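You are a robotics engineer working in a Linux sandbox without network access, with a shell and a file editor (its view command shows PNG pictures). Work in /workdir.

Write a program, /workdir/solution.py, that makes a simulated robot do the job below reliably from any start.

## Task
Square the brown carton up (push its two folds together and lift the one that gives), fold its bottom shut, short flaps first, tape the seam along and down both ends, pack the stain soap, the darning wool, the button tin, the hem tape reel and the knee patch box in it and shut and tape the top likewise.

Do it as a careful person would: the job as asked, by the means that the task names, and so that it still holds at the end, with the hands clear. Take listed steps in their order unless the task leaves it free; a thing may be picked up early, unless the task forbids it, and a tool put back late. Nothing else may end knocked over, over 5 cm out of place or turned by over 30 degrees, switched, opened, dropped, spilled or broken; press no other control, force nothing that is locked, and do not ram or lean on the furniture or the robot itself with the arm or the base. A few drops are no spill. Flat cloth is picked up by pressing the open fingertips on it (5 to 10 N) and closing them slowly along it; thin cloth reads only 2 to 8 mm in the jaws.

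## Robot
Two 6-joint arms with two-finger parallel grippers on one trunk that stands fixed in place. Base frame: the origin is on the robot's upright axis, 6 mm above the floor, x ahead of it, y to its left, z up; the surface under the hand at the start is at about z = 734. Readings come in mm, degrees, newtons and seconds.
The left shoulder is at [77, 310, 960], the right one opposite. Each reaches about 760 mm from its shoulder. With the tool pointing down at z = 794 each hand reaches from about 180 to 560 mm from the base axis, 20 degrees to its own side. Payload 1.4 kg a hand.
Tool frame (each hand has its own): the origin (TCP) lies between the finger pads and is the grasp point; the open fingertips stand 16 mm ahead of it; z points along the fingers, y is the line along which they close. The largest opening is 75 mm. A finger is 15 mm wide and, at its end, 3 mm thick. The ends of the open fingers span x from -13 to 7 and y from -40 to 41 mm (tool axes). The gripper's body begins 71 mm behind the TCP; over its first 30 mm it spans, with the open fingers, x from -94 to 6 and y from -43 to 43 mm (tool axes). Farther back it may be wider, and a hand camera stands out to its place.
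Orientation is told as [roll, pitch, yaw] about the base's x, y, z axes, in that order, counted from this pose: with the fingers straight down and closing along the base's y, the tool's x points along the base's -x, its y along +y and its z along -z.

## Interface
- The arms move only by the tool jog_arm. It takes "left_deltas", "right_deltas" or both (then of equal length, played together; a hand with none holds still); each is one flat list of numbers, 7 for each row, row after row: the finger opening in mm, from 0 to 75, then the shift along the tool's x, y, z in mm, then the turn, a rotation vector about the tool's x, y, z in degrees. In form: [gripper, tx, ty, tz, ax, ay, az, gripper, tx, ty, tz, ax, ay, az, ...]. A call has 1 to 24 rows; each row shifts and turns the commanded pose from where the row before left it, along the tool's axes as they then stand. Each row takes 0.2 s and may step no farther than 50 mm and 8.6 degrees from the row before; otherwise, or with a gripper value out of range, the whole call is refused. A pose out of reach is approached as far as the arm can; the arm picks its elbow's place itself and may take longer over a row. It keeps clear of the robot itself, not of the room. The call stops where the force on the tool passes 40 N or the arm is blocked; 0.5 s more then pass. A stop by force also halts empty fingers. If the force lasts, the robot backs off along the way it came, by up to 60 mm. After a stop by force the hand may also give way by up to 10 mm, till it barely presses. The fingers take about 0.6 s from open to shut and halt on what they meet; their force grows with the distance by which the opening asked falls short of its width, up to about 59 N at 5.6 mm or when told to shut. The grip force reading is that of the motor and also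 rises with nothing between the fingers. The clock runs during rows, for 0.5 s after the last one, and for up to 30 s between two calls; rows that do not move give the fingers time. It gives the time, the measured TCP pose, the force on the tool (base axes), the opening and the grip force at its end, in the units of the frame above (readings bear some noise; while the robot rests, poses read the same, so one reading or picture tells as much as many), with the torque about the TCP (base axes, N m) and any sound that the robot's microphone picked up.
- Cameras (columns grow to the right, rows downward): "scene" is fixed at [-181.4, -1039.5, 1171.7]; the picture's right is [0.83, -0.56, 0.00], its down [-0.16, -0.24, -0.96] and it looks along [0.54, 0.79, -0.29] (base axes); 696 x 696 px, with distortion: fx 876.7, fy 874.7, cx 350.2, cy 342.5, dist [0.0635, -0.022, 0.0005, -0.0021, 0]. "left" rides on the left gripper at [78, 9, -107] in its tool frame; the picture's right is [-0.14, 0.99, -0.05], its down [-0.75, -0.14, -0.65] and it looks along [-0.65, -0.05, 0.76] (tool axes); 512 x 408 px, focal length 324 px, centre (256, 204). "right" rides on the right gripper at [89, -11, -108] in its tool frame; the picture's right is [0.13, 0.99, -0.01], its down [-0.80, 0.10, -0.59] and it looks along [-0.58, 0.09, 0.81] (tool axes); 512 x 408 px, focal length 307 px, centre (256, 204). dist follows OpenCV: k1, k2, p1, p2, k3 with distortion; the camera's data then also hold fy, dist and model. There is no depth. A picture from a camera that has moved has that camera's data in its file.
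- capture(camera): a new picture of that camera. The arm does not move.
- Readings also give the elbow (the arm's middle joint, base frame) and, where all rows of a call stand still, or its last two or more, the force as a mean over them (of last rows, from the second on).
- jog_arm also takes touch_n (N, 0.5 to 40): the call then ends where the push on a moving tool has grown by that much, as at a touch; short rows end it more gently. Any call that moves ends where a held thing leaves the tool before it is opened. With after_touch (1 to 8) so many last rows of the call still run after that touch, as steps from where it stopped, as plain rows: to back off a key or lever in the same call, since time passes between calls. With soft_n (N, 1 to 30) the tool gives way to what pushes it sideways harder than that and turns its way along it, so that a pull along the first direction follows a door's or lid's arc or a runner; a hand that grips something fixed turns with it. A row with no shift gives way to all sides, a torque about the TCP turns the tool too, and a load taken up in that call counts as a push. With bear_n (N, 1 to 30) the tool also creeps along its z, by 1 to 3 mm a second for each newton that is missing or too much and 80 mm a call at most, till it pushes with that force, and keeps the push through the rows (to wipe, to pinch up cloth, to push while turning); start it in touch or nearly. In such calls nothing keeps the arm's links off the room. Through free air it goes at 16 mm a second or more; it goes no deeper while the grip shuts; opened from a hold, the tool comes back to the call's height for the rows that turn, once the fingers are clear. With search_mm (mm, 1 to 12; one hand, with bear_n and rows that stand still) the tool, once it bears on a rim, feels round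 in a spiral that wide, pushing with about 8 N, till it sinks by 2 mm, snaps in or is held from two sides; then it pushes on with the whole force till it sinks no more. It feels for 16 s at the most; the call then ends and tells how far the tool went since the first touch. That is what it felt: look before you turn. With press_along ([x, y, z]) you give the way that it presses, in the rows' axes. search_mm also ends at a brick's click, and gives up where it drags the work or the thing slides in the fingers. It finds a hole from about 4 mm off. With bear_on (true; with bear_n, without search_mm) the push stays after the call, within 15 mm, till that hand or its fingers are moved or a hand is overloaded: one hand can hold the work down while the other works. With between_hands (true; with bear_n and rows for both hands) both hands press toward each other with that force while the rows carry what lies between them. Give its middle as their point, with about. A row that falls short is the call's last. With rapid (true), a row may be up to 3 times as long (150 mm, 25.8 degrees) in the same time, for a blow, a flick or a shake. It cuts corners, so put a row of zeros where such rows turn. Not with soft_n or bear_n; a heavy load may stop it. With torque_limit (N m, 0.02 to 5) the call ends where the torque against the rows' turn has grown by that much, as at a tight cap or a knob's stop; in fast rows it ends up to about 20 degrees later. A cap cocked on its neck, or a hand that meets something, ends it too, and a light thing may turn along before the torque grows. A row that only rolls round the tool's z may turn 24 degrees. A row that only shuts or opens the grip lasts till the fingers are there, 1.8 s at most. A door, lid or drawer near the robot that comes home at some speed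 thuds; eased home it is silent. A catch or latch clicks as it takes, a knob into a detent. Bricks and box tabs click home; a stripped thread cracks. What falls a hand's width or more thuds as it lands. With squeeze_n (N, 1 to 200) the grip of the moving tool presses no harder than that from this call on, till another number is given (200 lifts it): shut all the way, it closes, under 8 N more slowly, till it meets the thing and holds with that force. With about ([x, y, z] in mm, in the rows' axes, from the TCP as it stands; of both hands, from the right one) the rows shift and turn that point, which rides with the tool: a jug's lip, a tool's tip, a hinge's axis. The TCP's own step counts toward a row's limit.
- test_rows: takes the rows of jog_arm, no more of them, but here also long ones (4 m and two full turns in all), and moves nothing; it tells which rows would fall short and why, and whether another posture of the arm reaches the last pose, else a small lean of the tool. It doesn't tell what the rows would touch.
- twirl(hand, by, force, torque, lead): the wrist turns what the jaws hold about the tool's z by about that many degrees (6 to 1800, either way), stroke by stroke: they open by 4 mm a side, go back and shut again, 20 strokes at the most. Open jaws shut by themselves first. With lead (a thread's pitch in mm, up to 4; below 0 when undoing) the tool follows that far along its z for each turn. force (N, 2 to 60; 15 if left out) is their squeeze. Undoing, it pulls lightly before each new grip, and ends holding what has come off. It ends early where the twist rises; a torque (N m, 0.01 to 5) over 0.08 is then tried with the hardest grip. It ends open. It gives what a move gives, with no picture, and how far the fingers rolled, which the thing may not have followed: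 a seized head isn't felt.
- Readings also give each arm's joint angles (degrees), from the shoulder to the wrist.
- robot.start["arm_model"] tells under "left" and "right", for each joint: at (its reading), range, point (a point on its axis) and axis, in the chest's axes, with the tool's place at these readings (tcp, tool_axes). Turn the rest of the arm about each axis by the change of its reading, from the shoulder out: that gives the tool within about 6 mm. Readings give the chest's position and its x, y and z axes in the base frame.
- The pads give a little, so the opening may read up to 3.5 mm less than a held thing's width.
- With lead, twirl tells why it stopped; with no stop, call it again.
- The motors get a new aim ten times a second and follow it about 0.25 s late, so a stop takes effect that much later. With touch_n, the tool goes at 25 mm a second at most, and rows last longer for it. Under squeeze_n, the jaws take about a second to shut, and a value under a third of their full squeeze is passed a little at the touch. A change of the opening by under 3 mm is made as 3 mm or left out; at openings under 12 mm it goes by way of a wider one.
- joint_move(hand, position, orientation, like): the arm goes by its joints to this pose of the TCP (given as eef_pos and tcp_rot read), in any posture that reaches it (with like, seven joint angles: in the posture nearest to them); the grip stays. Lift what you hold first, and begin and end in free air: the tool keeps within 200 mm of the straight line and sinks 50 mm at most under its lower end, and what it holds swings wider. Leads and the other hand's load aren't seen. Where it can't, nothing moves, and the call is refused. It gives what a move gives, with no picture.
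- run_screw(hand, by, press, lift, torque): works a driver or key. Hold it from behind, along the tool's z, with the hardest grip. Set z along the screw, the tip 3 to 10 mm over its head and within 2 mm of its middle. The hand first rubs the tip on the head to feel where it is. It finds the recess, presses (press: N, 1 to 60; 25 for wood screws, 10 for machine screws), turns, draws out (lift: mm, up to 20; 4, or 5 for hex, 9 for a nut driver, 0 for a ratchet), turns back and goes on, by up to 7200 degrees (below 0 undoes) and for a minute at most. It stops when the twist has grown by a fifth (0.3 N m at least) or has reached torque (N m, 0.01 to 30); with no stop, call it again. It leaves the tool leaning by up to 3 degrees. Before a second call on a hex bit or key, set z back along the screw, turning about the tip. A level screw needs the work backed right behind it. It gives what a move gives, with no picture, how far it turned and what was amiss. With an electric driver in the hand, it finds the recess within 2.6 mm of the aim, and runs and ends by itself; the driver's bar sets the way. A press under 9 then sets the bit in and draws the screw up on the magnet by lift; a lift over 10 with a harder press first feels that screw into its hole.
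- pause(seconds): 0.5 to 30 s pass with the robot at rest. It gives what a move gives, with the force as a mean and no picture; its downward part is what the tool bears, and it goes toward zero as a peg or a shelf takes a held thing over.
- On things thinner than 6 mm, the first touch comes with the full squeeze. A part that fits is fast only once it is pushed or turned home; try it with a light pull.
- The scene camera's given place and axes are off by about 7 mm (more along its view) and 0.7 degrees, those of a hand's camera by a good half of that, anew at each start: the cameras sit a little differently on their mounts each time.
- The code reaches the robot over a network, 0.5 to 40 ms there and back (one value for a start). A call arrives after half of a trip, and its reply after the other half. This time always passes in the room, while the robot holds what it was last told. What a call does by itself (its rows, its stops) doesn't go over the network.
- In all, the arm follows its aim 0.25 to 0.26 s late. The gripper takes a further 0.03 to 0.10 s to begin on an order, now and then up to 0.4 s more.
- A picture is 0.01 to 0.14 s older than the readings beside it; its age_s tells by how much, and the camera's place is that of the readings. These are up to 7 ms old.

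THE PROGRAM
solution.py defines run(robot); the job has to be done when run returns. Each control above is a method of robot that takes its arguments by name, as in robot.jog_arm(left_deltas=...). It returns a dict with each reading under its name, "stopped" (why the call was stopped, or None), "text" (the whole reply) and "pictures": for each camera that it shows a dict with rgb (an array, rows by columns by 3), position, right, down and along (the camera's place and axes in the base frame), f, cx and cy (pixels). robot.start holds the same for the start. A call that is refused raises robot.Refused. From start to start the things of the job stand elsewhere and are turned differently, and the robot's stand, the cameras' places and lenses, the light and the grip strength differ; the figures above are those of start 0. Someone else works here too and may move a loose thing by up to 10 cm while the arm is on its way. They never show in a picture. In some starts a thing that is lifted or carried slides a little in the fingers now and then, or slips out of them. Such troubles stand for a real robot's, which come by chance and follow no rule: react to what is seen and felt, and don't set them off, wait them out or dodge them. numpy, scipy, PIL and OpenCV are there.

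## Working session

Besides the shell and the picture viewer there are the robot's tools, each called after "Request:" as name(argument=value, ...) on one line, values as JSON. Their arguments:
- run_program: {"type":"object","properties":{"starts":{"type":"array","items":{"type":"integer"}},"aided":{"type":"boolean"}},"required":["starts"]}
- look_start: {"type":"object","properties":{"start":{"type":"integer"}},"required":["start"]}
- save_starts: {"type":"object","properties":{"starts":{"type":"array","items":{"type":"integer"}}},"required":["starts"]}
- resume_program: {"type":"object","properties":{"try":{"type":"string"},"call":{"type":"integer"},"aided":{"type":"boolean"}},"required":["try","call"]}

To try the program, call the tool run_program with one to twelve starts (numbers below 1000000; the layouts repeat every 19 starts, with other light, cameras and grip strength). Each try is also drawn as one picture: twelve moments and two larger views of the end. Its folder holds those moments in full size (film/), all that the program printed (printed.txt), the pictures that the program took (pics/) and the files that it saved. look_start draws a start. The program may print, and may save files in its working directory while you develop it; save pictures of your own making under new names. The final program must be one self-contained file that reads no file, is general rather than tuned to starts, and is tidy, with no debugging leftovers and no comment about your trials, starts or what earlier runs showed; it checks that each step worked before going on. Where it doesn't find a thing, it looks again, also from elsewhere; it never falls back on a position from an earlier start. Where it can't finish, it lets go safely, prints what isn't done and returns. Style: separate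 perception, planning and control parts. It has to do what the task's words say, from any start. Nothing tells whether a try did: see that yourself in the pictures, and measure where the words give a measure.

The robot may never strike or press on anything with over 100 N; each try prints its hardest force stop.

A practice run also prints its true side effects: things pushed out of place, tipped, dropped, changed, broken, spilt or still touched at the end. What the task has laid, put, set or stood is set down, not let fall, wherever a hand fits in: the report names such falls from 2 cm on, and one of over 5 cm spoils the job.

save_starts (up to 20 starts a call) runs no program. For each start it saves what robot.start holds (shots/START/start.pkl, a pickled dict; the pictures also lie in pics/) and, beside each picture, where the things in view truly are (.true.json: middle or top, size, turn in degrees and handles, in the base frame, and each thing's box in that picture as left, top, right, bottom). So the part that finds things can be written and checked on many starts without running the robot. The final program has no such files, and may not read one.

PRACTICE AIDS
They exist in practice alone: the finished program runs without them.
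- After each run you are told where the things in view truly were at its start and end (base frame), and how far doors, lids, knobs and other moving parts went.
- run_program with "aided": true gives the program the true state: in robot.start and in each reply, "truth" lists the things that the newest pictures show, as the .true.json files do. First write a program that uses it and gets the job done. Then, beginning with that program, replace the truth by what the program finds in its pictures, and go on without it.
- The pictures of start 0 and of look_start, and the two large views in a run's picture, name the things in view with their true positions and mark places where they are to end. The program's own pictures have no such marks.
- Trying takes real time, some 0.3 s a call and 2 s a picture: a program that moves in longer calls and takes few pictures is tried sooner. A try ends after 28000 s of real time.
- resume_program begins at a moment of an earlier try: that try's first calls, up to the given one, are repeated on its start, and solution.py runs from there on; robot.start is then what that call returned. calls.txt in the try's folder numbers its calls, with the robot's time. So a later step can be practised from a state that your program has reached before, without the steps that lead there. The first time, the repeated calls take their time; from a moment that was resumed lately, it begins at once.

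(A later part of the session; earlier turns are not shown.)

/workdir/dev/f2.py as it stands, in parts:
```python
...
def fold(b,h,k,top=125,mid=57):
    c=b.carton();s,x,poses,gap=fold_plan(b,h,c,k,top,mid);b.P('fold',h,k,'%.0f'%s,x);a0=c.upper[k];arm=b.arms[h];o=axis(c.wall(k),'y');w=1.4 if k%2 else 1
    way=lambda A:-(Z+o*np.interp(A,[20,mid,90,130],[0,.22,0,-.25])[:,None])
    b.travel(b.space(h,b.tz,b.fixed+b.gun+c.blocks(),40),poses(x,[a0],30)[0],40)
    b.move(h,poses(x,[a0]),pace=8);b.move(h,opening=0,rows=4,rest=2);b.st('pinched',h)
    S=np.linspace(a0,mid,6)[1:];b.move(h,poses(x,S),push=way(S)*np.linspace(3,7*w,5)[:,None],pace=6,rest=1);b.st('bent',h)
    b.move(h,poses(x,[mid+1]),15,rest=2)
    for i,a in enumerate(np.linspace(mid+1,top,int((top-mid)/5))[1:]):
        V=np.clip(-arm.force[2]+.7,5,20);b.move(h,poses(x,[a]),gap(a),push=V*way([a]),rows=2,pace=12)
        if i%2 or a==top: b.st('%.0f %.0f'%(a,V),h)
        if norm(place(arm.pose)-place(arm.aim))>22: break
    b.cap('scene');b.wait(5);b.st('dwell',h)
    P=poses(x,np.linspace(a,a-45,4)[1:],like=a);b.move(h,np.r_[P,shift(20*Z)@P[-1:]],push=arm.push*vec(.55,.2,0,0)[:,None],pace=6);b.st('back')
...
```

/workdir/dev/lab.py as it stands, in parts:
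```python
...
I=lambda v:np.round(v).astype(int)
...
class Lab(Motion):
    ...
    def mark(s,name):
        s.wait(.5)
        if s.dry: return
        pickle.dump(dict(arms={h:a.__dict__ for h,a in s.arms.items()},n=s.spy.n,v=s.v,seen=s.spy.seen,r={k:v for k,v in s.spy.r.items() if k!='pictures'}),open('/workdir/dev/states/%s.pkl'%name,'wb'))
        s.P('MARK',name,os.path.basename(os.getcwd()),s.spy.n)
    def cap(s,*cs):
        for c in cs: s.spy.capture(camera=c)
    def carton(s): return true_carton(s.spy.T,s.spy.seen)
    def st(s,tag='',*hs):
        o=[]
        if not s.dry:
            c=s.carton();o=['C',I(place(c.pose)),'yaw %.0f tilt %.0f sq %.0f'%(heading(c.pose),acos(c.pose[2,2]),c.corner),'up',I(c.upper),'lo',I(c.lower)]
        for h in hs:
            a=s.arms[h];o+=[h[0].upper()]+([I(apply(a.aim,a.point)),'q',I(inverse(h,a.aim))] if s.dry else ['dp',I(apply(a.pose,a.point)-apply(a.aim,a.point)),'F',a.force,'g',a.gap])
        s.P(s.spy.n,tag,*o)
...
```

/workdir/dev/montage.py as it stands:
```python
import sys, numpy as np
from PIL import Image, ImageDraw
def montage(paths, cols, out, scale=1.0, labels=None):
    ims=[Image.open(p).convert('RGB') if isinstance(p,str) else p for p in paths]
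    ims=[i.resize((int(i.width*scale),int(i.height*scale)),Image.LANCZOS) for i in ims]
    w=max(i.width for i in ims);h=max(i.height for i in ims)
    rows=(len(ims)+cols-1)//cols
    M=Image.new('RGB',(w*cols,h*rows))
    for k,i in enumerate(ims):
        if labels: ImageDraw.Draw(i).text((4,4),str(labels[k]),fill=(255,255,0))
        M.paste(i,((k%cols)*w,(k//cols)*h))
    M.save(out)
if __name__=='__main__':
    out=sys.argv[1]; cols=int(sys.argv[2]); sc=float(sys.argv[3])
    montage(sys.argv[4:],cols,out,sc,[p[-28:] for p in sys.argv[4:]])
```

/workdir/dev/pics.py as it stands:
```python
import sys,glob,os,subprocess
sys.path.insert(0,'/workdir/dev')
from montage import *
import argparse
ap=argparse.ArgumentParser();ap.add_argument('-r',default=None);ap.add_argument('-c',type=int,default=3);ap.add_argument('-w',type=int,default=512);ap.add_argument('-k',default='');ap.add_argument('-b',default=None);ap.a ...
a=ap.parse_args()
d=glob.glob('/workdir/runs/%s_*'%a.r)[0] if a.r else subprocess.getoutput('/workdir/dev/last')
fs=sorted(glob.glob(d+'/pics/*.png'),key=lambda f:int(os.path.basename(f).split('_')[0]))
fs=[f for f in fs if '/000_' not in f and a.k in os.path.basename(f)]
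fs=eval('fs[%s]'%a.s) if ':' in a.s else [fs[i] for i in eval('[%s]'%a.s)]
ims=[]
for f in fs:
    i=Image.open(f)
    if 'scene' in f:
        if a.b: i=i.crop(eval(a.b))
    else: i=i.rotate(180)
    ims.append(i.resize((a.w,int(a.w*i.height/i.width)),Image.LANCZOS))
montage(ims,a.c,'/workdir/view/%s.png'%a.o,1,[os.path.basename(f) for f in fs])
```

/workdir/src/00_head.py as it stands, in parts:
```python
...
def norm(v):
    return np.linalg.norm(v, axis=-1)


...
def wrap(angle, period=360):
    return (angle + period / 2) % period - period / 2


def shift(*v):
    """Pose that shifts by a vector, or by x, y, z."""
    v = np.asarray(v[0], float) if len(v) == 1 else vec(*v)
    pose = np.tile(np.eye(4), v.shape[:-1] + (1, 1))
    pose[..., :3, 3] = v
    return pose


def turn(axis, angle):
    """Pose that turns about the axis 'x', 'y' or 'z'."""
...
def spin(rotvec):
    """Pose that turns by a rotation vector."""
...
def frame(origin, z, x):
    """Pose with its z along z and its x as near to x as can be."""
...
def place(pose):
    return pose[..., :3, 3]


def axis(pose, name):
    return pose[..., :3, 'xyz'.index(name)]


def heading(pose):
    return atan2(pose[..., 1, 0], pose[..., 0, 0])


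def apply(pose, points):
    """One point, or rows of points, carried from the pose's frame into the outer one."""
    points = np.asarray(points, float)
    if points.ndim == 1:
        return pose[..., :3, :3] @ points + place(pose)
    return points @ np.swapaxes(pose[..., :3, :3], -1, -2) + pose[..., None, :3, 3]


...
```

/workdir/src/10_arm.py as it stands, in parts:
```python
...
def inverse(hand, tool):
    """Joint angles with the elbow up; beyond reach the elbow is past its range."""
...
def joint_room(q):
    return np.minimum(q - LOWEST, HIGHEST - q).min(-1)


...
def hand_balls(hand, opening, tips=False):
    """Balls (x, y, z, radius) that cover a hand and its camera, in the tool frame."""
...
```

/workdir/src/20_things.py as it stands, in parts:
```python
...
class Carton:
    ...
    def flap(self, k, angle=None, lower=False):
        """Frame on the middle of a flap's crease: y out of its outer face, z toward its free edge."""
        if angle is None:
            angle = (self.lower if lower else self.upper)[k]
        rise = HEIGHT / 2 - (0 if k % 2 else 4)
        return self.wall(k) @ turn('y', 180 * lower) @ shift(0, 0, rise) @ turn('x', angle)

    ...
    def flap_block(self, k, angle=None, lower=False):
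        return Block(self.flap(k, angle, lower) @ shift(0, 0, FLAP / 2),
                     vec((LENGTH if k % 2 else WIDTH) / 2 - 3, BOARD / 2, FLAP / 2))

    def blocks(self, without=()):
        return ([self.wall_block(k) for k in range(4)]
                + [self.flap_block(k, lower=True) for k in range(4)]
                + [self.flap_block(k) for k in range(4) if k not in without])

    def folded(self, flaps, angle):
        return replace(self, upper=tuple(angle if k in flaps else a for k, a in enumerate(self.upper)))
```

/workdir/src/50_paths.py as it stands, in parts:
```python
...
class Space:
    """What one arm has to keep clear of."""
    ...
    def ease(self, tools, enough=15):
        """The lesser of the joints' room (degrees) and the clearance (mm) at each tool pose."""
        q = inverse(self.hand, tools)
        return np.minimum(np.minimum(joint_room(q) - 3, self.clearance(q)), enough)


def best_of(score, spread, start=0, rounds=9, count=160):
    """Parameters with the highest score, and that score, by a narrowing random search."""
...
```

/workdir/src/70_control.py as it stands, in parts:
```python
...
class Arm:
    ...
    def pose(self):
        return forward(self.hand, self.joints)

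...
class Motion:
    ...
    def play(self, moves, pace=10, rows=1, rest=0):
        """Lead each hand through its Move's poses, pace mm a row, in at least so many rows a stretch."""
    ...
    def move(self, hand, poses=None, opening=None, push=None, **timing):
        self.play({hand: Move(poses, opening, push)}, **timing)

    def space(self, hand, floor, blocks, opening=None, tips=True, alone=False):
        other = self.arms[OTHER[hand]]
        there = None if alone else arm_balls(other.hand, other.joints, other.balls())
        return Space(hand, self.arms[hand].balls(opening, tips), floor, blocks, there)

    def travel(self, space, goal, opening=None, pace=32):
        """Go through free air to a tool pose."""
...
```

```bash
cd /workdir; cat $(dev/last)/log.txt; python3 dev/pics.py -b 80,120,500,500 -c 4 -w 380 2>/dev/null
```

```text
50  C [ 434 -187  874] yaw -88 tilt 0 sq 80 up [0 1 0 1] lo [0 1 1 0]
fold right 0 8 [20.1 31.9 64.   5.5  3.6]
55 pinched C [ 434 -186  874] yaw -88 tilt 0 sq 80 up [0 1 0 1] lo [0 1 1 1] R dp [-1 -1 -1] F [-0.   0.2  0.4] g 2.6
57 bent C [ 443 -182  874] yaw -91 tilt 0 sq 84 up [56 -5  0  1] lo [0 2 1 0] R dp [ 2  6 -2] F [ 0.5 -0.3 -7.4] g 2.6
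60 69 9 C [ 442 -178  874] yaw -92 tilt 0 sq 88 up [88 -2  0  0] lo [0 1 1 2] R dp [ -5   8 -20] F [ 0.   0.6 -6.3] g 30.1
62 80 6 C [ 442 -176  874] yaw -91 tilt 0 sq 89 up [90 -2  0  0] lo [0 1 1 2] R dp [ -7   3 -11] F [ 0.9 -0.6 -5.5] g 40.0
64 92 8 C [ 441 -176  874] yaw -91 tilt 0 sq 89 up [107  -2   0   0] lo [0 1 1 2] R dp [ -7  -1 -13] F [-0.2 -0.3 -6.8] g 39.7
66 103 8 C [ 440 -177  874] yaw -92 tilt 0 sq 89 up [120  -2   0   0] lo [0 1 1 3] R dp [ -8  -6 -13] F [-0.3 -0.  -5.8] g 39.7
68 114 5 C [ 440 -177  874] yaw -92 tilt 0 sq 89 up [129  -2   0   0] lo [0 1 1 3] R dp [-9 -4 -9] F [-0.5 -0.8 -0.6] g 39.7
70 125 5 C [ 440 -177  874] yaw -91 tilt 0 sq 89 up [141  -2   0   0] lo [0 1 1 3] R dp [-9 -5 -9] F [-0.7 -1.  -1. ] g 39.7
72 dwell C [ 440 -177  874] yaw -91 tilt 0 sq 89 up [141  -2   0   0] lo [0 1 1 3] R dp [-9 -5 -9] F [-0.7 -1.  -1. ] g 39.7
73 back C [ 441 -186  874] yaw -89 tilt 0 sq 88 up [84 -2  0  0] lo [0 1 1 1]
MARK s0 029_start7 74
fold right 2 12 [ -3.  -23.6 -64.2   7.2   2.1]
77 pinched C [ 441 -186  874] yaw -89 tilt 0 sq 88 up [84 -2  0  0] lo [0 1 1 1] R dp [-1 -1 -5] F [-0.4  0.   2.1] g 2.6
79 bent C [ 439 -188  874] yaw -89 tilt 0 sq 87 up [84 -2 56  0] lo [0 2 1 1] R dp [-2 -3 -6] F [ 0.5 -0.5 -6.3] g 2.6
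82 69 6 C [ 437 -191  874] yaw -89 tilt 0 sq 87 up [84 -2 72  0] lo [0 1 1 2] R dp [-4 -1 -7] F [ 0.4 -0.4 -6.5] g 30.1
84 80 8 C [ 436 -192  874] yaw -89 tilt 0 sq 87 up [84 -2 88  0] lo [0 1 1 2] R dp [ -5   0 -10] F [ 0.  -0.8 -8.4] g 41.3
86 92 9 C [ 434 -193  874] yaw -90 tilt 0 sq 87 up [ 84  -2 104   0] lo [0 1 1 2] R dp [ -7   2 -12] F [-0.4 -1.  -7.6] g 41.3
88 103 6 C [ 434 -193  874] yaw -90 tilt 0 sq 87 up [ 84  -2 115   0] lo [0 1 1 2] R dp [ -7   4 -10] F [-0.2 -0.6 -3. ] g 41.0
90 114 5 C [ 434 -193  874] yaw -90 tilt 0 sq 87 up [ 84  -2 125   0] lo [0 1 1 2] R dp [-7  4 -6] F [ 0.4  0.2 -1.4] g 41.0
92 125 5 C [ 434 -192  874] yaw -90 tilt 0 sq 87 up [ 84  -2 135   0] lo [0 1 1 2] R dp [-7  1 -6] F [ 0.2  0.9 -1.8] g 40.6
94 dwell C [ 434 -191  874] yaw -90 tilt 0 sq 87 up [ 84  -2 136   0] lo [0 1 1 2] R dp [-7  2 -7] F [ 0.1  0.9 -1.5] g 40.6
95 back C [ 435 -185  874] yaw -91 tilt 0 sq 87 up [84 -2 81  0] lo [0 1 1 1]
96  C [ 435 -185  874] yaw -91 tilt 0 sq 87 up [84 -2 81  0] lo [0 1 1 1]
MARK s2 029_start7 97
```

```bash
cd /workdir
cat > dev/g1.py <<'E'
from lab import *
ROLLER=vec(141.5,-50.5,0)
def grasp(t,x=-55,flip=0): return shift(x,-17.2,-5)@turn('y',180-t)@turn('z',flip)
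def gunat(P,along,up,beta):
    """P: frame on the lid's middle, x = travel"""
    return P@shift(along,0,up)@turn('y',beta)@frame(0*Z,Y,-Z)@shift(-ROLLER)
if __name__=='__main__':
  for flip,t0,ps in((0,45,(150,165,180,195,210)),(0,0,(180,200,220)),(180,10,(60,75,90,105,120,135,150,165,180))):
    for psi in ps:
      o=[]
      for bs in(0,15,25):
        def sc(x):
            x=x[:,None];sp=Space('right',hand_balls('right',22),745,[]);e=[]
            for z in(925,855):
                P=shift(x[...,0],x[...,1],z)@turn('z',psi);T=gunat(P,vec(-125,-125,125,125),vec(-50,12,12,-50),vec(bs,bs+20,48,48))@grasp(x[...,2],x[...,3],flip);e.append(sp.ease(T,30).min(1))
            x=x[:,0];pen=np.maximum(abs(x-vec(505,-215,20,-80))-vec(55,45,50,35),0).sum(1)
            return np.min(e,0)-pen
        x,s=best_of(sc,[30,30,20,20],vec(500,-210,t0,-60));o+=['|',bs,'%.0f'%s,I(x)]
      print(flip,psi,*o)
E
python3 dev/g1.py
```

```text
0 150 | 0 -6 [ 516 -257   18  -45] | 15 -4 [ 560 -260   29  -46] | 25 -4 [ 560 -260   29  -46]
0 165 | 0 -5 [ 489 -199    8  -45] | 15 7 [ 451 -260   17  -56] | 25 12 [ 520 -260   50 -114]
0 180 | 0 -43 [ 452 -134    1  -53] | 15 3 [ 450 -170   30  -45] | 25 15 [ 481 -196   30  -45]
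0 195 | 0 -142 [ 498 -170  -30  -45] | 15 -47 [ 450 -172   70  -45] | 25 10 [ 463 -170   70  -45]
0 210 | 0 -140 [ 463 -259  -30  -46] | 15 -53 [ 450 -258  124  -46] | 25 -9 [ 461 -170   77  -45]
0 180 | 0 -44 [ 450 -133    1  -72] | 15 3 [ 450 -170   32  -45] | 25 15 [ 481 -196   30  -46]
0 200 | 0 -143 [ 482 -252  -30  -50] | 15 -56 [ 450 -186   70  -45] | 25 1 [ 470 -184   70  -45]
0 220 | 0 -134 [ 460 -260  -30 -101] | 15 -56 [ 449 -258  105  -45] | 25 -19 [ 470 -195   90  -45]
180 60 | 0 14 [ 520 -260   -4  -48] | 15 18 [ 501 -260   -3  -57] | 25 17 [ 486 -259   -4  -73]
180 75 | 0 29 [ 545 -260   -1  -75] | 15 29 [ 543 -260   -2  -78] | 25 28 [ 543 -259   -1  -74]
180 90 | 0 30 [ 521 -236   -1  -75] | 15 30 [ 556 -242    5  -64] | 25 30 [ 556 -242    5  -64]
180 105 | 0 30 [ 500 -210   10  -60] | 15 30 [ 500 -210   10  -60] | 25 30 [ 500 -210   10  -60]
180 120 | 0 30 [ 500 -210   10  -60] | 15 30 [ 500 -210   10  -60] | 25 30 [ 500 -210   10  -60]
180 135 | 0 30 [ 457 -184   32  -74] | 15 30 [ 510 -242   34  -94] | 25 30 [ 549 -182   31  -59]
180 150 | 0 14 [ 450 -170   22  -93] | 15 30 [ 455 -172   37  -97] | 25 30 [ 542 -175   43  -51]
180 165 | 0 -3 [ 451 -171    8  -97] | 15 15 [ 450 -170   44  -63] | 25 28 [ 454 -170   62  -48]
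180 180 | 0 -101 [ 450 -170   19  -45] | 15 -4 [ 450 -170   25  -45] | 25 19 [ 451 -175   68  -53]
```

```bash
cd /workdir; cat > dev/f4.py <<'E'
from f2 import *
def carry(b,h,to,yaw):
    c=b.carton();best=None;S=np.linspace(0,1,5);p0=place(c.pose)
    d=wrap(yaw-heading(c.pose),180)
    for k in LONG:
      for by in(d,d-180*np.sign(d)):
        for flip in(0,180):
            def way(S,by=by): return shift(p0+S[:,None]*(vec(*to,p0[2])-p0))@turn('z',by*S)@shift(-p0)
            def grip(x,out=0,k=k,flip=flip): return c.flap(k,c.upper[k]+x[...,2])@shift(x[...,0],0,50+out)@turn('y',180+x[...,1])@turn('z',flip)@shift(-TIP)
            s0=b.space(h,b.tz,b.fixed+c.blocks([k]),40,tips=False,alone=True)
            def score(x): return np.min(np.c_[s0.ease(grip(x)),s0.ease(grip(x,35)),joint_room(inverse(h,way(S)@grip(x)[:,None]))-3],1)-.03*abs(x[:,0])-.03*abs(x[:,1])-.02*x[:,2]**2-np.maximum(abs(x[:,0])-70,0)
            x,s=best_of(score,[30,25,4],rounds=6);s-=abs(by)/40
            if best is None or s>best[0]: best=(s,x,grip,way,k,by)
    s,x,grip,way,k,by=best;b.P('carry',s,x,k,by)
    b.travel(b.space(h,b.tz,b.fixed+b.gun+c.blocks(),40),grip(x,35),40);b.move(h,grip(x),pace=8);b.move(h,opening=0,rows=4,rest=2);b.st('pinched',h)
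    b.move(h,way(np.linspace(0,1,9)[1:])@grip(x),pace=12,rest=2);b.st('there',h)
    b.move(h,opening=40,rows=3);b.move(h,way(S[-1:])@grip(x,40));b.cap('scene');b.st()
def run(robot):
    b=Lab(robot,'s2');carry(b,'right',(470,-215),172);b.mark('turned')
    if b.dry: c=b.carton();b.carton=lambda:replace(c,pose=shift(470,-215,874)@turn('z',172))
    for k in LONG: fold(b,'right',k,top=90)
    b.mark('long')
E
time python3 dev/lab.py f4 s2 | grep -e fold -e bent -e carry -e there -e pinched; dev/use f4
```

```text
carry 10.949877703673772 [  0.4 -31.3  -5.8] 3 -97.01805775113053
101 pinched R [ 353 -180  975] q [ 12  -2  16  62  29 -75]
103 there R [ 485 -134  975] q [ 28  25 -16  57 -22  29]
fold right 1 -10 [ -0.   28.5  64.6 -11.    2.9]
110 pinched R [ 456 -292  983] q [ 2  8  5 49 -3  9]
112 bent R [ 463 -242  956] q [ 30  40 -18  77 -61  28]
fold right 3 -7 [-34.4 -58.5 -69.6  18.4  -9.1]
120 pinched R [ 450 -135  983] q [ 36  -1  30  12 -36  27]
122 bent R [ 443 -183  956] q [  7  -8  66 -41  11  58]
real	0m4.657s
user	0m4.571s
sys	0m0.223s
```

Request:
resume_program(try="029_start7", call=97, aided=true)

```text
start 7: the program crashed; ended at 248 s after 24 calls; force stops 0; side effects: none; picture: runs/030_start7/film.png
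truly, at the start (base frame, mm): brown carton middle [497.0, -123.0, 749.0], turned -88.0 degrees; stain soap middle [374.0, 167.0, 768.0], turned 13.0 degrees; brown carton inside top [452.0, -125.0, 826.0], turned -88.0 degrees; darning wool middle [472.0, 114.0, 774.0], turned 96.0 degrees; button tin middle [396.0, 86.0, 767.0], turned 166.0 degrees; hem tape reel middle [459.0, 180.0, 768.0], turned -138.0 degrees; knee patch box middle [573.0, 154.0, 765.0], turned 73.0 degrees; brown carton left bottom flap middle [411.0, -91.0, 756.0], turned to 0.0 degrees (shut 90.0, open 0.0); brown carton front bottom flap middle [408.0, -126.0, 749.0], turned to 0.0 degrees (shut 90.0, open 0.0); brown carton left wall middle [495.0, -88.0, 756.0], turned to 2.0 degrees (shut 90.0, open 0.0); brown carton back bottom flap middle [413.0, -276.0, 759.0], turned to 0.0 degrees (shut 90.0, open 0.0); brown carton right bottom flap middle [418.0, -311.0, 752.0], turned to -0.0 degrees (shut 90.0, open 0.0); brown carton back wall middle [502.0, -273.0, 759.0], turned to 178.0 degrees (shut 90.0, open 0.0); brown carton left top flap middle [580.0, -85.0, 756.0], turned to 0.0 degrees (shut 90.0, open 0.0); brown carton front top flap middle [585.0, -120.0, 749.0], turned to 0.0 degrees (shut 90.0, open 0.0); brown carton right wall middle [503.0, -308.0, 752.0], turned to 2.0 degrees (shut 90.0, open 0.0)
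truly, at the end (base frame, mm): brown carton middle [476.0, -118.0, 874.0], turned 173.0 degrees; stain soap middle [374.0, 167.0, 768.0], turned 13.0 degrees; darning wool middle [472.0, 114.0, 774.0], turned 96.0 degrees; button tin middle [396.0, 86.0, 767.0], turned 166.0 degrees; hem tape reel middle [459.0, 180.0, 768.0], turned -138.0 degrees; knee patch box middle [573.0, 154.0, 765.0], turned 73.0 degrees; brown carton back bottom flap middle [455.0, -241.0, 949.0], turned to 51.3 degrees (shut 90.0, open 0.0); brown carton right bottom flap middle [390.0, -187.0, 922.0], turned to 88.7 degrees (shut 90.0, open 0.0); brown carton front bottom flap middle [476.0, -119.0, 963.0], turned to 0.5 degrees (shut 90.0, open 0.0); brown carton left bottom flap middle [537.0, -201.0, 924.0], turned to 85.5 degrees (shut 90.0, open 0.0); brown carton back wall middle [452.0, -270.0, 874.0], turned to 92.6 degrees (shut 90.0, open 0.0); brown carton right wall middle [353.0, -182.0, 874.0], turned to 87.4 degrees (shut 90.0, open 0.0); brown carton left wall middle [575.0, -207.0, 874.0], turned to 87.4 degrees (shut 90.0, open 0.0); brown carton back top flap middle [452.0, -269.0, 785.0], turned to 1.7 degrees (shut 90.0, open 0.0); brown carton right top flap middle [353.0, -181.0, 789.0], turned to 0.2 degrees (shut 90.0, open 0.0); brown carton front top flap middle [476.0, -119.0, 785.0], turned to 0.9 degrees (shut 90.0, open 0.0)
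truly, parts that move: brown carton left bottom flap turns from 90 (shut) to 0 (open) degrees: 0 at the start, -0.2 to 135.8 on the way, 85.5 at the end; brown carton front bottom flap turns from 90 (shut) to 0 (open) degrees: 0 at the start, -3.4 to 1.1 on the way, 0.5 at the end; brown carton left wall turns from 90 (shut) to 0 (open) degrees: 2 at the start, 2 to 89.3 on the way, 87.4 at the end; brown carton back bottom flap turns from 90 (shut) to 0 (open) degrees: 0 at the start, -6.5 to 89.1 on the way, 51.3 at the end; brown carton right bottom flap turns from 90 (shut) to 0 (open) degrees: -0 at the start, -0.4 to 140.9 on the way, 88.7 at the end; brown carton back wall turns from 90 (shut) to 0 (open) degrees: 178 at the start, 90.7 to 178 on the way, 92.6 at the end; brown carton left top flap turns from 90 (shut) to 0 (open) degrees: 0 at the start, 0 to 1.4 on the way, 1.3 at the end; brown carton front top flap turns from 90 (shut) to 0 (open) degrees: 0 at the start, 0 to 2.7 on the way, 0.9 at the end
Traceback (most recent call last):
  File "/workdir/dev/f4.py", line 21, in run
    for k in LONG: fold(b,'right',k,top=90)
                   ~~~~^^^^^^^^^^^^^^^^^^^^
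  File "/workdir/dev/f2.py", line 26, in fold
    b.travel(b.space(h,b.tz,b.fixed+b.gun+c.blocks(),40),poses(x,[a0],30)[0],40)
    ~~~~~~~~^^^^^^^^^^^^^^^^^^^^^^^^^^^^^^^^^^^^^^^^^^^^^^^^^^^^^^^^^^^^^^^^^^^^
  File "/workdir/src/70_control.py", line 139, in travel
    self.move(hand, forward(hand, np.array(way)), opening, pace=40, rest=1)
    ~~~~~~~~~^^^^^^^^^^^^^^^^^^^^^^^^^^^^^^^^^^^^^^^^^^^^^^^^^^^^^^^^^^^^^^
  File "/workdir/src/70_control.py", line 121, in move
    self.play({hand: Move(poses, opening, push)}, **timing)
    ~~~~~~~~~^^^^^^^^^^^^^^^^^^^^^^^^^^^^^^^^^^^^^^^^^^^^^^
  File "/workdir/src/70_control.py", line 108, in play
    raise Trouble(f'the {hand} arm cannot reach')
lab.Trouble: the right arm cannot reach
```

```bash
cd /workdir; cat $(dev/last)/log.txt; python3 dev/pics.py -b 80,120,500,500 -c 4 -w 380 2>/dev/null
```

```text
carry 10.949877703673772 [  0.4 -31.3  -5.8] 3 -97.01805775113053
101 pinched C [ 435 -184  879] yaw -90 tilt 3 sq 87 up [84 -2 81 -3] lo [0 1 1 1] R dp [ 0 -1 -1] F [-0.1  0.2 -0. ] g 2.6
103 there C [ 465 -212  877] yaw 173 tilt 2 sq 87 up [84 -2 81 -2] lo [0 1 1 1] R dp [-2  4 -3] F [-0.1 -0.6  1.3] g 2.6
106  C [ 466 -211  874] yaw 173 tilt 0 sq 87 up [84 -2 81 -2] lo [0 1 1 1]
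MARK turned 030_start7 107
fold right 1 -11 [-0.  27.6 56.5 -6.5  0.1]
110 pinched C [ 466 -210  874] yaw 173 tilt 0 sq 87 up [84 -1 81 -1] lo [0 1 1 1] R dp [-1  0 -1] F [-0.1  0.1  0.4] g 2.6
112 bent C [ 469 -194  874] yaw 173 tilt 0 sq 88 up [88 51 86 -2] lo [0 1 1 1] R dp [ 4 15  2] F [ 1.1  0.1 -7.5] g 2.6
115 71 11 C [ 469 -192  874] yaw 173 tilt 0 sq 88 up [88 51 86  0] lo [0 1 1 1] R dp [-3 -6  0] F [  0.4   1.5 -13.3] g 33.6
117 84 12 C [ 469 -193  874] yaw 173 tilt 0 sq 88 up [90 82 89  0] lo [0 1 1 1] R dp [-5 -6 -4] F [  1.7   0.2 -17.3] g 40.6
118 90 18 C [ 466 -212  877] yaw 173 tilt 4 sq 88 up [90 87 89  0] lo [ 0 10  1  1] R dp [ -6 -28  -1] F [  1.5   2.5 -24.9] g 41.6
120 dwell C [ 466 -211  877] yaw 173 tilt 3 sq 88 up [90 89 90  0] lo [ 0 10  1  1] R dp [ -5 -28  -1] F [  1.    2.5 -23.5] g 41.6
121 back C [ 464 -194  874] yaw 173 tilt 0 sq 87 up [89 51 86  0] lo [0 2 1 1]
fold right 3 -6 [ -6.1 -14.7 -62.4  10.5   0.3]
```

```bash
cd /workdir; sed -i 's/\[20,mid,90,130\],\[0,.22,0,-.25\]/[20,48,57,90,130],[0,.33,.22,0,-.25]/; s/+.7,5,20)/+.7,5,11*w)/' dev/f2.py; cat > dev/f5.py <<'E'
from f2 import *
from g1 import grasp,gunat,ROLLER
def lid(c):
    P=c.pose@shift(0,0,HEIGHT/2+BOARD/2);return P if P[0,0]<0 else P@turn('z',180)
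def hold(b,along=0,a0=None,blocks=[]):
    h='left';c=b.carton();P=lid(c);a0=a0 or min(c.upper[1],c.upper[3]);r=67
    def geo(x,A,up=0):
        x=x[...,None,:];A=np.asarray(A,float);half=76.75-r*sin(A)+1.75*cos(A)
        return P@shift(along,0,r*cos(A)+1.75*sin(A)-1.75+up)@turn('z',180+x[...,0])@turn('y',90+x[...,1])@shift(-TIP),np.minimum(2*half/cos(x[...,0]),75)
    A=np.linspace(a0,90,3);sp=b.space(h,b.tz,b.fixed+blocks+c.blocks(range(4))+[c.flap_block(k,A) for k in LONG],40,alone=True);sp.carried=sp.carried[sp.carried[:,2]<-30]
    x,s=best_of(lambda x:sp.ease(geo(x,A)[0]).min(1)-.15*abs(x[:,0]),[10,10],vec(-30,35));b.P('hold',s,x)
    T,g=geo(x,[a0],25);b.travel(b.space(h,b.tz,b.fixed+blocks+c.blocks(),75),T[0],min(75,g[0]+15));b.move(h,geo(x,[a0])[0],pace=6);b.st('on',h)
    for a in np.linspace(a0,90,6)[1:] if a0<89 else [90]:
        b.move(h,*geo(x,[a]),push=-Z*14*((a-a0+1)/(91-a0)),pace=4,rows=3);b.st('%.0f'%a,h)
def gunballs():
    B=[(x,-17.2,0,19) for x in(-140,-110,-80,-50)]+[(38.5+28*cos(a),7.5+28*sin(a),0,34) for a in range(0,360,60)]+[(x,y,z,14) for x,y in((141,-50),(128,-33),(105,-40)) for z in(-16,14)]
    return np.array(B,float)
def take(b,t=30,x=-50):
    h='right';G0=shift(508,-522,777)@turn('z',-21);g=grasp(t,x);T=G0@g;b.v['g']=g;arm=b.R
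    b.travel(b.space(h,b.tz,b.fixed+b.gun+b.carton().blocks(),55),shift(70*Z)@T,55);b.move(h,T,pace=8,rest=1);b.move(h,opening=0,rows=4,rest=2);b.st('gun',h)
    B=gunballs();arm.held=np.c_[apply(inv(g),B[:,:3]),B[:,3]];arm.point=apply(inv(g),ROLLER)
    for w in(2,4,5): arm.load=(apply(inv(g),(15,-5,-3)),w);b.move(h,shift(2*w*Z)@T,rows=2)
    b.move(h,shift(90*Z)@T)
def gunst(b,tag):
    t=b.spy.T.get('red tape gun');b.st(tag,'right')
    if t: b.P('      gun err',I(t['centre']-place(b.R.pose@inv(b.v['g']))),'roller',I(apply(inv(lid(b.carton()))@b.R.pose,b.R.point)))
def run(robot):
    b=Lab(robot,'turned')
    for k in LONG: fold(b,'right',k,top=82,mid=48)
    b.mark('long')
    if b.dry: c=b.carton();b.carton=lambda:c.folded(LONG,47)
    take(b);hold(b,0);b.cap('scene','left')
    if b.dry: b.carton=lambda:c.folded(LONG,90)
    c=b.carton();P=lid(c)
    b.travel(b.space('right',b.tz,b.fixed+c.blocks(),22),gunat(P,-150,10,28)@b.v['g'],pace=20);b.cap('scene');gunst(b,'ready');b.mark('ready')
E
time python3 dev/lab.py f5 turned | grep -e fold -e hold -e ready -e gun -e ' 90 '; dev/use f5
```

```text
fold right 1 4 [ 0.5 57.6 52.7 -6.2  3.2]
fold right 3 4 [  6.1 -57.5 -49.3  12.3  -3.6]
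132 gun R [ 467 -525  761] q [-30  38  17   5   4  -8]
hold 13.837557513063828 [-7.7 29. ]
143 90 L [ 466 -210  927] q [-60  55 -37  20  39 -26]
148 ready R [ 615 -229  937] q [-10  39 -40  68  61  85]
real	0m4.556s
user	0m4.190s
sys	0m0.273s
```

Request:
resume_program(try="030_start7", call=107, aided=true)

```text
start 7: the program ran to its end; ended at 320 s after 47 calls; force stops 0; side effects: parcel gun is still touched; parcel back bottom is still touched; parcel right bottom is still touched; picture: runs/031_start7/film.png
truly, at the start (base frame, mm): brown carton middle [497.0, -123.0, 749.0], turned -88.0 degrees; stain soap middle [374.0, 167.0, 768.0], turned 13.0 degrees; brown carton inside top [452.0, -125.0, 826.0], turned -88.0 degrees; darning wool middle [472.0, 114.0, 774.0], turned 96.0 degrees; button tin middle [396.0, 86.0, 767.0], turned 166.0 degrees; hem tape reel middle [459.0, 180.0, 768.0], turned -138.0 degrees; knee patch box middle [573.0, 154.0, 765.0], turned 73.0 degrees; brown carton left bottom flap middle [411.0, -91.0, 756.0], turned to 0.0 degrees (shut 90.0, open 0.0); brown carton front bottom flap middle [408.0, -126.0, 749.0], turned to 0.0 degrees (shut 90.0, open 0.0); brown carton left wall middle [495.0, -88.0, 756.0], turned to 2.0 degrees (shut 90.0, open 0.0); brown carton back bottom flap middle [413.0, -276.0, 759.0], turned to 0.0 degrees (shut 90.0, open 0.0); brown carton right bottom flap middle [418.0, -311.0, 752.0], turned to -0.0 degrees (shut 90.0, open 0.0); brown carton back wall middle [502.0, -273.0, 759.0], turned to 178.0 degrees (shut 90.0, open 0.0); brown carton left top flap middle [580.0, -85.0, 756.0], turned to 0.0 degrees (shut 90.0, open 0.0); brown carton front top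 flap middle [585.0, -120.0, 749.0], turned to 0.0 degrees (shut 90.0, open 0.0); brown carton right wall middle [503.0, -308.0, 752.0], turned to 2.0 degrees (shut 90.0, open 0.0)
truly, at the end (base frame, mm): brown carton middle [439.0, -85.0, 879.0], turned -176.0 degrees; stain soap middle [374.0, 167.0, 768.0], turned 13.0 degrees; brown carton inside top [445.0, -163.0, 921.0], turned -176.0 degrees; darning wool middle [472.0, 114.0, 774.0], turned 96.0 degrees; button tin middle [396.0, 86.0, 767.0], turned 166.0 degrees; hem tape reel middle [459.0, 180.0, 768.0], turned -138.0 degrees; knee patch box middle [573.0, 154.0, 765.0], turned 73.0 degrees; brown carton right bottom flap middle [365.0, -168.0, 905.0], turned to 118.0 degrees (shut 90.0, open 0.0); red tape gun middle [566.0, -147.0, 1099.0], turned 7.0 degrees; brown carton right wall middle [332.0, -169.0, 876.0], turned to 89.1 degrees (shut 90.0, open 0.0); brown carton back wall middle [447.0, -238.0, 874.0], turned to 90.9 degrees (shut 90.0, open 0.0); brown carton back bottom flap middle [446.0, -224.0, 959.0], turned to 27.1 degrees (shut 90.0, open 0.0); brown carton front bottom flap middle [440.0, -98.0, 966.0], turned to 15.2 degrees (shut 90.0, open 0.0); brown carton left bottom flap middle [517.0, -158.0, 928.0], turned to 82.4 degrees (shut 90.0, open 0.0); brown carton right top flap middle [332.0, -165.0, 792.0], turned to 0.2 degrees (shut 90.0, open 0.0); brown carton back top flap middle [447.0, -231.0, 785.0], turned to 5.2 degrees (shut 90.0, open 0.0)
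truly, parts that move: brown carton left bottom flap turns from 90 (shut) to 0 (open) degrees: 0 at the start, 0 to 85.4 on the way, 82.4 at the end; brown carton front bottom flap turns from 90 (shut) to 0 (open) degrees: 0 at the start, -3.4 to 44.2 on the way, 15.2 at the end; brown carton left wall turns from 90 (shut) to 0 (open) degrees: 2 at the start, 2 to 91.4 on the way, 89.1 at the end; brown carton back bottom flap turns from 90 (shut) to 0 (open) degrees: 0 at the start, -1.7 to 44.9 on the way, 27.1 at the end; brown carton right bottom flap turns from 90 (shut) to 0 (open) degrees: -0 at the start, -0 to 118 on the way, 118 at the end; brown carton back wall turns from 90 (shut) to 0 (open) degrees: 178 at the start, 88.6 to 178 on the way, 90.9 at the end; brown carton left top flap turns from 90 (shut) to 0 (open) degrees: 0 at the start, 0 to 1.3 on the way, 1.3 at the end; brown carton front top flap turns from 90 (shut) to 0 (open) degrees: 0 at the start, -0.5 to 2.3 on the way, 1.2 at the end
```

```bash
cd /workdir; cat $(dev/last)/log.txt; python3 dev/pics.py -b 80,60,540,500 -c 3 -w 480 2>/dev/null
```

```text
fold right 1 4 [ 0.5 57.6 52.7 -6.1  3.1]
110 pinched C [ 466 -210  874] yaw 173 tilt 0 sq 87 up [84 -1 81 -1] lo [0 1 1 1] R dp [-1  1 -3] F [ 1.  -0.1 -0.5] g 2.6
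112 bent C [ 473 -187  874] yaw 176 tilt 0 sq 89 up [87 44 85 -1] lo [0 1 1 0] R dp [ 9 21 -1] F [ 0.1 -0.1 -8.9] g 2.6
115 62 9 C [ 462 -168  874] yaw -176 tilt 0 sq 88 up [87 34 83 -1] lo [0 2 1 1] R dp [-4  9 -1] F [  4.1  -0.2 -10.6] g 33.6
117 75 15 C [ 455 -174  876] yaw -170 tilt 2 sq 88 up [88 38 84 -1] lo [ 0 11  1  1] R dp [ -4 -10  10] F [ 10.8   2.2 -24.6] g 40.0
118 82 15 C [ 452 -173  874] yaw -167 tilt 2 sq 88 up [88 45 85 -1] lo [ 0 14  1  1] R dp [ -4 -13   7] F [ 13.    2.9 -25.9] g 40.0
120 dwell C [ 452 -173  874] yaw -167 tilt 2 sq 88 up [88 45 85 -1] lo [ 0 14  1  1] R dp [ -4 -13   7] F [ 11.5   2.9 -24.8] g 40.0
121 back C [ 446 -163  874] yaw -166 tilt 0 sq 88 up [87 21 81 -1] lo [0 2 1 1]
fold right 3 -4 [-20.8 -10.5 -68.5 -19.6   2.4]
124 pinched C [ 446 -162  875] yaw -166 tilt 0 sq 88 up [87 21 81 -1] lo [0 1 1 1] R dp [-2  0 -5] F [ 0.  -0.   1.9] g 2.6
126 bent C [ 453 -175  874] yaw -167 tilt 0 sq 91 up [88 18 85 44] lo [0 1 1 2] R dp [  3 -12  -3] F [ 1.2 -0.5 -8.4] g 2.6
130 dwell C [ 467 -224  874] yaw -165 tilt 0 sq 89 up [91 24 84 22] lo [0 1 1 0] R dp [  1 -19 -28] F [ 0.  -0.8 -0.6] g 24.6
131 back C [ 451 -178  874] yaw -173 tilt 0 sq 89 up [84 24 82 17] lo [0 1 1 0]
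MARK long 031_start7 132
136 gun C [ 451 -178  874] yaw -173 tilt 0 sq 89 up [84 24 82 17] lo [0 1 1 0] R dp [-2  1  1] F [ 0.6 -0.3 -0.8] g 21.8
hold 13.226320011837634 [-11.1  28.3]
143 on C [ 451 -177  874] yaw -173 tilt 0 sq 90 up [84 24 82 18] lo [0 1 1 1] L dp [ 2 -2 -3] F [-0.7  0.6 -0.4] g 74.9
144 32 C [ 450 -171  874] yaw -173 tilt 0 sq 90 up [84 23 82 19] lo [0 1 1 1] L dp [2 0 2] F [-0.5  0.5 -3.7] g 74.9
145 46 C [ 451 -166  874] yaw -173 tilt 0 sq 90 up [84 20 83 25] lo [0 1 1 1] L dp [1 0 6] F [ 0.4 -0.3 -6.7] g 60.5
146 61 C [ 448 -159  874] yaw -174 tilt 0 sq 90 up [86 20 82 18] lo [0 1 1 1] L dp [-14  11 -31] F [ 0.3 -0.  -4.5] g 38.4
147 75 C [ 442 -152  874] yaw -176 tilt 0 sq 90 up [109  19  81  18] lo [0 1 1 1] L dp [-22  21 -48] F [ 0.8 -0.5 -5.1] g 25.0
148 90 C [ 443 -159  875] yaw -176 tilt 1 sq 89 up [117  25  82  15] lo [0 5 1 1] L dp [-23  12 -43] F [ 0.   1.2 -8.3] g 18.9
153 ready C [ 443 -161  876] yaw -176 tilt 2 sq 89 up [118  27  82  15] lo [0 5 1 1] R dp [1 0 8] F [-0.2  0.1  4.6] g 21.8
      gun err [-4  9  5] roller [-151   -3   17]
MARK ready 031_start7 154
```

```bash
cd /workdir; cat > dev/f6.py <<'E'
from f5 import *
def longs(b,top=88,r=60):
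    c=b.carton();ks=sorted(LONG,key=lambda k:place(c.wall(k))[1]);K=dict(right=ks[0],left=ks[1]);pose={};A=np.linspace(0,90,4)
    for h,k in K.items():
        o=axis(c.wall(k),'y')
        def poses(x,A,off=0,k=k,o=o): return shift(place(c.flap(k,np.asarray(A,float))@shift(0,BOARD/2+1+off,r)))@spin(x[...,None,:]*vec(1,1,1,0)[:x.shape[-1]] if 0 else x[...,None,:3])@frame(0*Z,-o-Z,-Z)@turn('z',x[...,None,3])@shift(-TIP)
        wall=Block(frame(place(c.pose)-o*300,o,Z),vec(900,900,300))
        sp=b.space(h,b.tz,b.fixed+c.blocks([k])+[wall],0,tips=False,alone=True);own=b.space(h,b.tz,[c.flap_block(k,A)],0,tips=False,alone=True)
        x,s=best_of(lambda x:np.min(np.c_[sp.ease(poses(x,A)),sp.ease(poses(x,[0],25)),1.5*own.ease(poses(x,A))],1)-.03*norm(x[:,:3]),[20,20,20,60]);b.P('longs',h,s,x)
        pose[h]=lambda A,off=0,x=x,poses=poses:poses(x,A,off)
    for h,k in K.items(): b.travel(b.space(h,b.tz,b.fixed+b.gun+c.blocks()),pose[h]([c.upper[k]],25)[0],0)
    b.play({h:Move(pose[h]([c.upper[k]])) for h,k in K.items()},pace=6);b.st('on',*HANDS)
    for a in(8,16,26,38,50,62,75,top):
        F=np.interp(a,[0,10,50],[0,3.5,6.5])
        b.play({h:Move(pose[h]([a]),None,-F*axis(c.flap(k,a+(90-a)*.15),'y')) for h,k in K.items()},pace=4);b.st(a,*HANDS)
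    b.cap('scene')
    b.play({h:Move(np.r_[pose[h]([70,55,45]),pose[h]([40],20)],None,b.arms[h].push*vec(.5,0,0,0)[:,None]) for h,k in K.items()},pace=6);b.st('back')
def run(robot):
    b=Lab(robot,'turned');longs(b);b.mark('long')
    if b.dry: c=b.carton();b.carton=lambda:c.folded(LONG,47)
    take(b);hold(b,0);b.cap('scene','left')
    if b.dry: b.carton=lambda:c.folded(LONG,90)
    c=b.carton();P=lid(c)
    b.travel(b.space('right',b.tz,b.fixed+c.blocks(),22),gunat(P,-150,10,28)@b.v['g'],pace=20);b.cap('scene');gunst(b,'ready');b.mark('ready')
E
time python3 dev/lab.py f6 turned | grep -e longs -e hold -e ready -e gun -e ' 88 '; dev/use f6
```

```text
longs right 14.639395317440135 [  0.2  -7.9  -9.  157.5]
longs left 14.824362679390166 [-4.1 -2.8  3.1 50.3]
120 88 L [ 471 -194  930] q [-44  55 -43  41 -33  90] R [ 461 -227  930] q [-12  22  15  41  46  73]
127 gun R [ 467 -525  761] q [-30  38  17   5   4  -8]
hold 13.837557513063828 [-7.7 29. ]
144 ready R [ 615 -229  937] q [-10  39 -40  68  61  85]
real	0m2.669s
user	0m2.523s
sys	0m0.147s
```

Request:
resume_program(try="030_start7", call=107, aided=true)

```text
start 7: the program ran to its end; ended at 293 s after 38 calls; force stops 0; side effects: parcel back bottom is still touched; parcel gun is still touched; picture: runs/032_start7/film.png
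truly, at the start (base frame, mm): brown carton middle [497.0, -123.0, 749.0], turned -88.0 degrees; stain soap middle [374.0, 167.0, 768.0], turned 13.0 degrees; brown carton inside top [452.0, -125.0, 826.0], turned -88.0 degrees; darning wool middle [472.0, 114.0, 774.0], turned 96.0 degrees; button tin middle [396.0, 86.0, 767.0], turned 166.0 degrees; hem tape reel middle [459.0, 180.0, 768.0], turned -138.0 degrees; knee patch box middle [573.0, 154.0, 765.0], turned 73.0 degrees; brown carton left bottom flap middle [411.0, -91.0, 756.0], turned to 0.0 degrees (shut 90.0, open 0.0); brown carton front bottom flap middle [408.0, -126.0, 749.0], turned to 0.0 degrees (shut 90.0, open 0.0); brown carton left wall middle [495.0, -88.0, 756.0], turned to 2.0 degrees (shut 90.0, open 0.0); brown carton back bottom flap middle [413.0, -276.0, 759.0], turned to 0.0 degrees (shut 90.0, open 0.0); brown carton right bottom flap middle [418.0, -311.0, 752.0], turned to -0.0 degrees (shut 90.0, open 0.0); brown carton back wall middle [502.0, -273.0, 759.0], turned to 178.0 degrees (shut 90.0, open 0.0); brown carton left top flap middle [580.0, -85.0, 756.0], turned to 0.0 degrees (shut 90.0, open 0.0); brown carton front top flap middle [585.0, -120.0, 749.0], turned to 0.0 degrees (shut 90.0, open 0.0); brown carton right wall middle [503.0, -308.0, 752.0], turned to 2.0 degrees (shut 90.0, open 0.0)
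truly, at the end (base frame, mm): brown carton middle [486.0, -168.0, 874.0], turned 165.0 degrees; stain soap middle [374.0, 167.0, 768.0], turned 13.0 degrees; brown carton inside top [466.0, -242.0, 919.0], turned 165.0 degrees; darning wool middle [472.0, 114.0, 774.0], turned 96.0 degrees; button tin middle [396.0, 86.0, 767.0], turned 166.0 degrees; hem tape reel middle [459.0, 180.0, 768.0], turned -138.0 degrees; knee patch box middle [573.0, 154.0, 765.0], turned 73.0 degrees; brown carton back bottom flap middle [449.0, -277.0, 925.0], turned to 90.3 degrees (shut 90.0, open 0.0); brown carton right bottom flap middle [391.0, -223.0, 921.0], turned to 90.0 degrees (shut 90.0, open 0.0); red tape gun middle [584.0, -265.0, 1097.0], turned -14.0 degrees; brown carton front bottom flap middle [486.0, -167.0, 963.0], turned to -1.4 degrees (shut 90.0, open 0.0); brown carton left bottom flap middle [534.0, -259.0, 921.0], turned to 90.0 degrees (shut 90.0, open 0.0); brown carton back wall middle [439.0, -314.0, 874.0], turned to 92.6 degrees (shut 90.0, open 0.0); brown carton right wall middle [355.0, -211.0, 874.0], turned to 87.4 degrees (shut 90.0, open 0.0); brown carton left wall middle [570.0, -270.0, 874.0], turned to 87.4 degrees (shut 90.0, open 0.0); brown carton back top flap middle [439.0, -314.0, 785.0], turned to 0.3 degrees (shut 90.0, open 0.0)
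truly, parts that move: brown carton left bottom flap turns from 90 (shut) to 0 (open) degrees: 0 at the start, 0 to 90 on the way, 90 at the end; brown carton front bottom flap turns from 90 (shut) to 0 (open) degrees: 0 at the start, -1.7 to 10.5 on the way, -1.4 at the end; brown carton left wall turns from 90 (shut) to 0 (open) degrees: 2 at the start, 2 to 89.2 on the way, 87.4 at the end; brown carton back bottom flap turns from 90 (shut) to 0 (open) degrees: 0 at the start, -1.6 to 90.3 on the way, 90.3 at the end; brown carton right bottom flap turns from 90 (shut) to 0 (open) degrees: -0 at the start, -0 to 90 on the way, 90 at the end; brown carton back wall turns from 90 (shut) to 0 (open) degrees: 178 at the start, 90.8 to 178 on the way, 92.6 at the end; brown carton left top flap turns from 90 (shut) to 0 (open) degrees: 0 at the start, 0 to 1.3 on the way, 1.3 at the end; brown carton front top flap turns from 90 (shut) to 0 (open) degrees: 0 at the start, -9.9 to 3.2 on the way, 2.1 at the end
```

```bash
cd /workdir; cat $(dev/last)/log.txt; python3 dev/pics.py -b 80,60,540,500 -c 3 -w 480 2>/dev/null
```

```text
longs right 14.64088164994557 [ -0.   -8.6  -8.3 159.4]
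longs left 14.824362679390166 [-4.1 -2.8  3.1 50.3]
112 on C [ 466 -208  875] yaw 173 tilt 1 sq 87 up [84  0 81  0] lo [0 1 1 1] L dp [-2  2  2] F [ 0.1 -0.5 -1. ] g 0.0 R dp [ 0 -3 -4] F [ 0.9  1.  -0.3] g 0.0
113 8 C [ 464 -206  874] yaw 171 tilt 0 sq 88 up [84  8 81  6] lo [0 1 1 1] L dp [-1  5 -2] F [-0.1 -3.7 -2. ] g 0.0 R dp [-1 -2 -6] F [ 0.5  3.5 -1.1] g 0.0
114 16 C [ 465 -206  874] yaw 171 tilt 0 sq 89 up [84 14 81  9] lo [0 1 1 1] L dp [  1  10 -10] F [-0.6 -4.9 -2. ] g 0.0 R dp [ 0 -5 -6] F [ 1.5  5.6 -2.9] g 0.0
115 26 C [ 465 -206  874] yaw 170 tilt 0 sq 89 up [84 21 81 10] lo [0 1 1 1] L dp [  5  20 -19] F [-0.8 -6.9 -3.2] g 0.0 R dp [-1 -6 -5] F [ 1.9  6.7 -4.4] g 0.0
116 38 C [ 465 -205  874] yaw 171 tilt 0 sq 89 up [84 23 81 10] lo [0 1 1 2] L dp [ 11  34 -32] F [-2.  -7.8 -3.3] g 0.0 R dp [  2 -17  -9] F [ 2.8 10.2 -6. ] g 0.0
117 50 C [ 466 -203  874] yaw 171 tilt 0 sq 89 up [85 25 81  5] lo [0 0 1 3] L dp [ 16  48 -43] F [-2.1 -9.7 -4.6] g 0.0 R dp [  3 -25  -6] F [ 4.3 13.  -9.6] g 0.0
118 62 C [ 464 -207  874] yaw 170 tilt 0 sq 88 up [88 44 85  7] lo [0 0 1 0] L dp [ 16  52 -38] F [-1.4 -9.9 -6.2] g 0.0 R dp [  2 -22  -5] F [ 2.8  9.8 -7.8] g 0.0
119 75 C [ 463 -212  874] yaw 170 tilt 0 sq 88 up [89 78 89  6] lo [ 0  5  1 -4] L dp [ 16  51 -25] F [  0.1 -10.3  -8.9] g 0.0 R dp [  2 -21 -14] F [ 1.8  7.4 -6.3] g 0.0
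120 88 C [ 462 -225  873] yaw 170 tilt 0 sq 87 up [90 90 90  4] lo [  0  13   1 -10] L dp [ 17  41 -13] F [  0.7  -8.7 -10. ] g 0.0 R dp [  2 -19 -10] F [ 1.4  5.5 -6.5] g 0.0
122 back C [ 458 -237  874] yaw 169 tilt 0 sq 88 up [89 46 84  2] lo [ 0  2  1 -1]
MARK long 032_start7 123
127 gun C [ 458 -238  874] yaw 169 tilt 0 sq 88 up [89 46 84  2] lo [ 0  2  1 -1] R dp [-1  1  2] F [ 0.8 -0.5 -1.5] g 21.8
hold 12.703615483762029 [-12.6  26.8]
134 on C [ 462 -246  874] yaw 165 tilt 0 sq 88 up [89 47 84  1] lo [ 0  2  1 -1] L dp [ -2  -2 -15] F [-0.4  0.7  0.5] g 74.9
135 19 C [ 462 -244  874] yaw 165 tilt 0 sq 87 up [89 49 85  0] lo [0 2 1 0] L dp [ -3  -2 -16] F [-0.2  0.8 -2.6] g 74.9
136 37 C [ 463 -241  874] yaw 165 tilt 0 sq 87 up [89 68 87 -2] lo [0 2 1 2] L dp [ -6   2 -28] F [-0.1  0.6 -4.6] g 74.9
137 55 C [ 463 -241  874] yaw 165 tilt 0 sq 87 up [90 90 90 -2] lo [0 2 1 2] L dp [ -8   8 -32] F [ 0.6 -0.1 -6.7] g 47.4
138 72 C [ 463 -241  874] yaw 165 tilt 0 sq 87 up [90 90 90 -2] lo [0 2 1 2] L dp [ -4  -1 -16] F [ -0.3   1.  -10.7] g 27.2
139 90 C [ 463 -241  874] yaw 165 tilt 0 sq 87 up [90 90 90 -2] lo [0 0 1 2] L dp [ 1 -8  5] F [ -0.9   1.5 -14.7] g 21.4
144 ready C [ 463 -241  874] yaw 165 tilt 0 sq 87 up [90 90 90 -1] lo [0 0 1 2] R dp [-1 -1  5] F [0.3 0.4 4.5] g 21.8
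      gun err [-1 11  6] roller [-150    1   15]
MARK ready 032_start7 145
```

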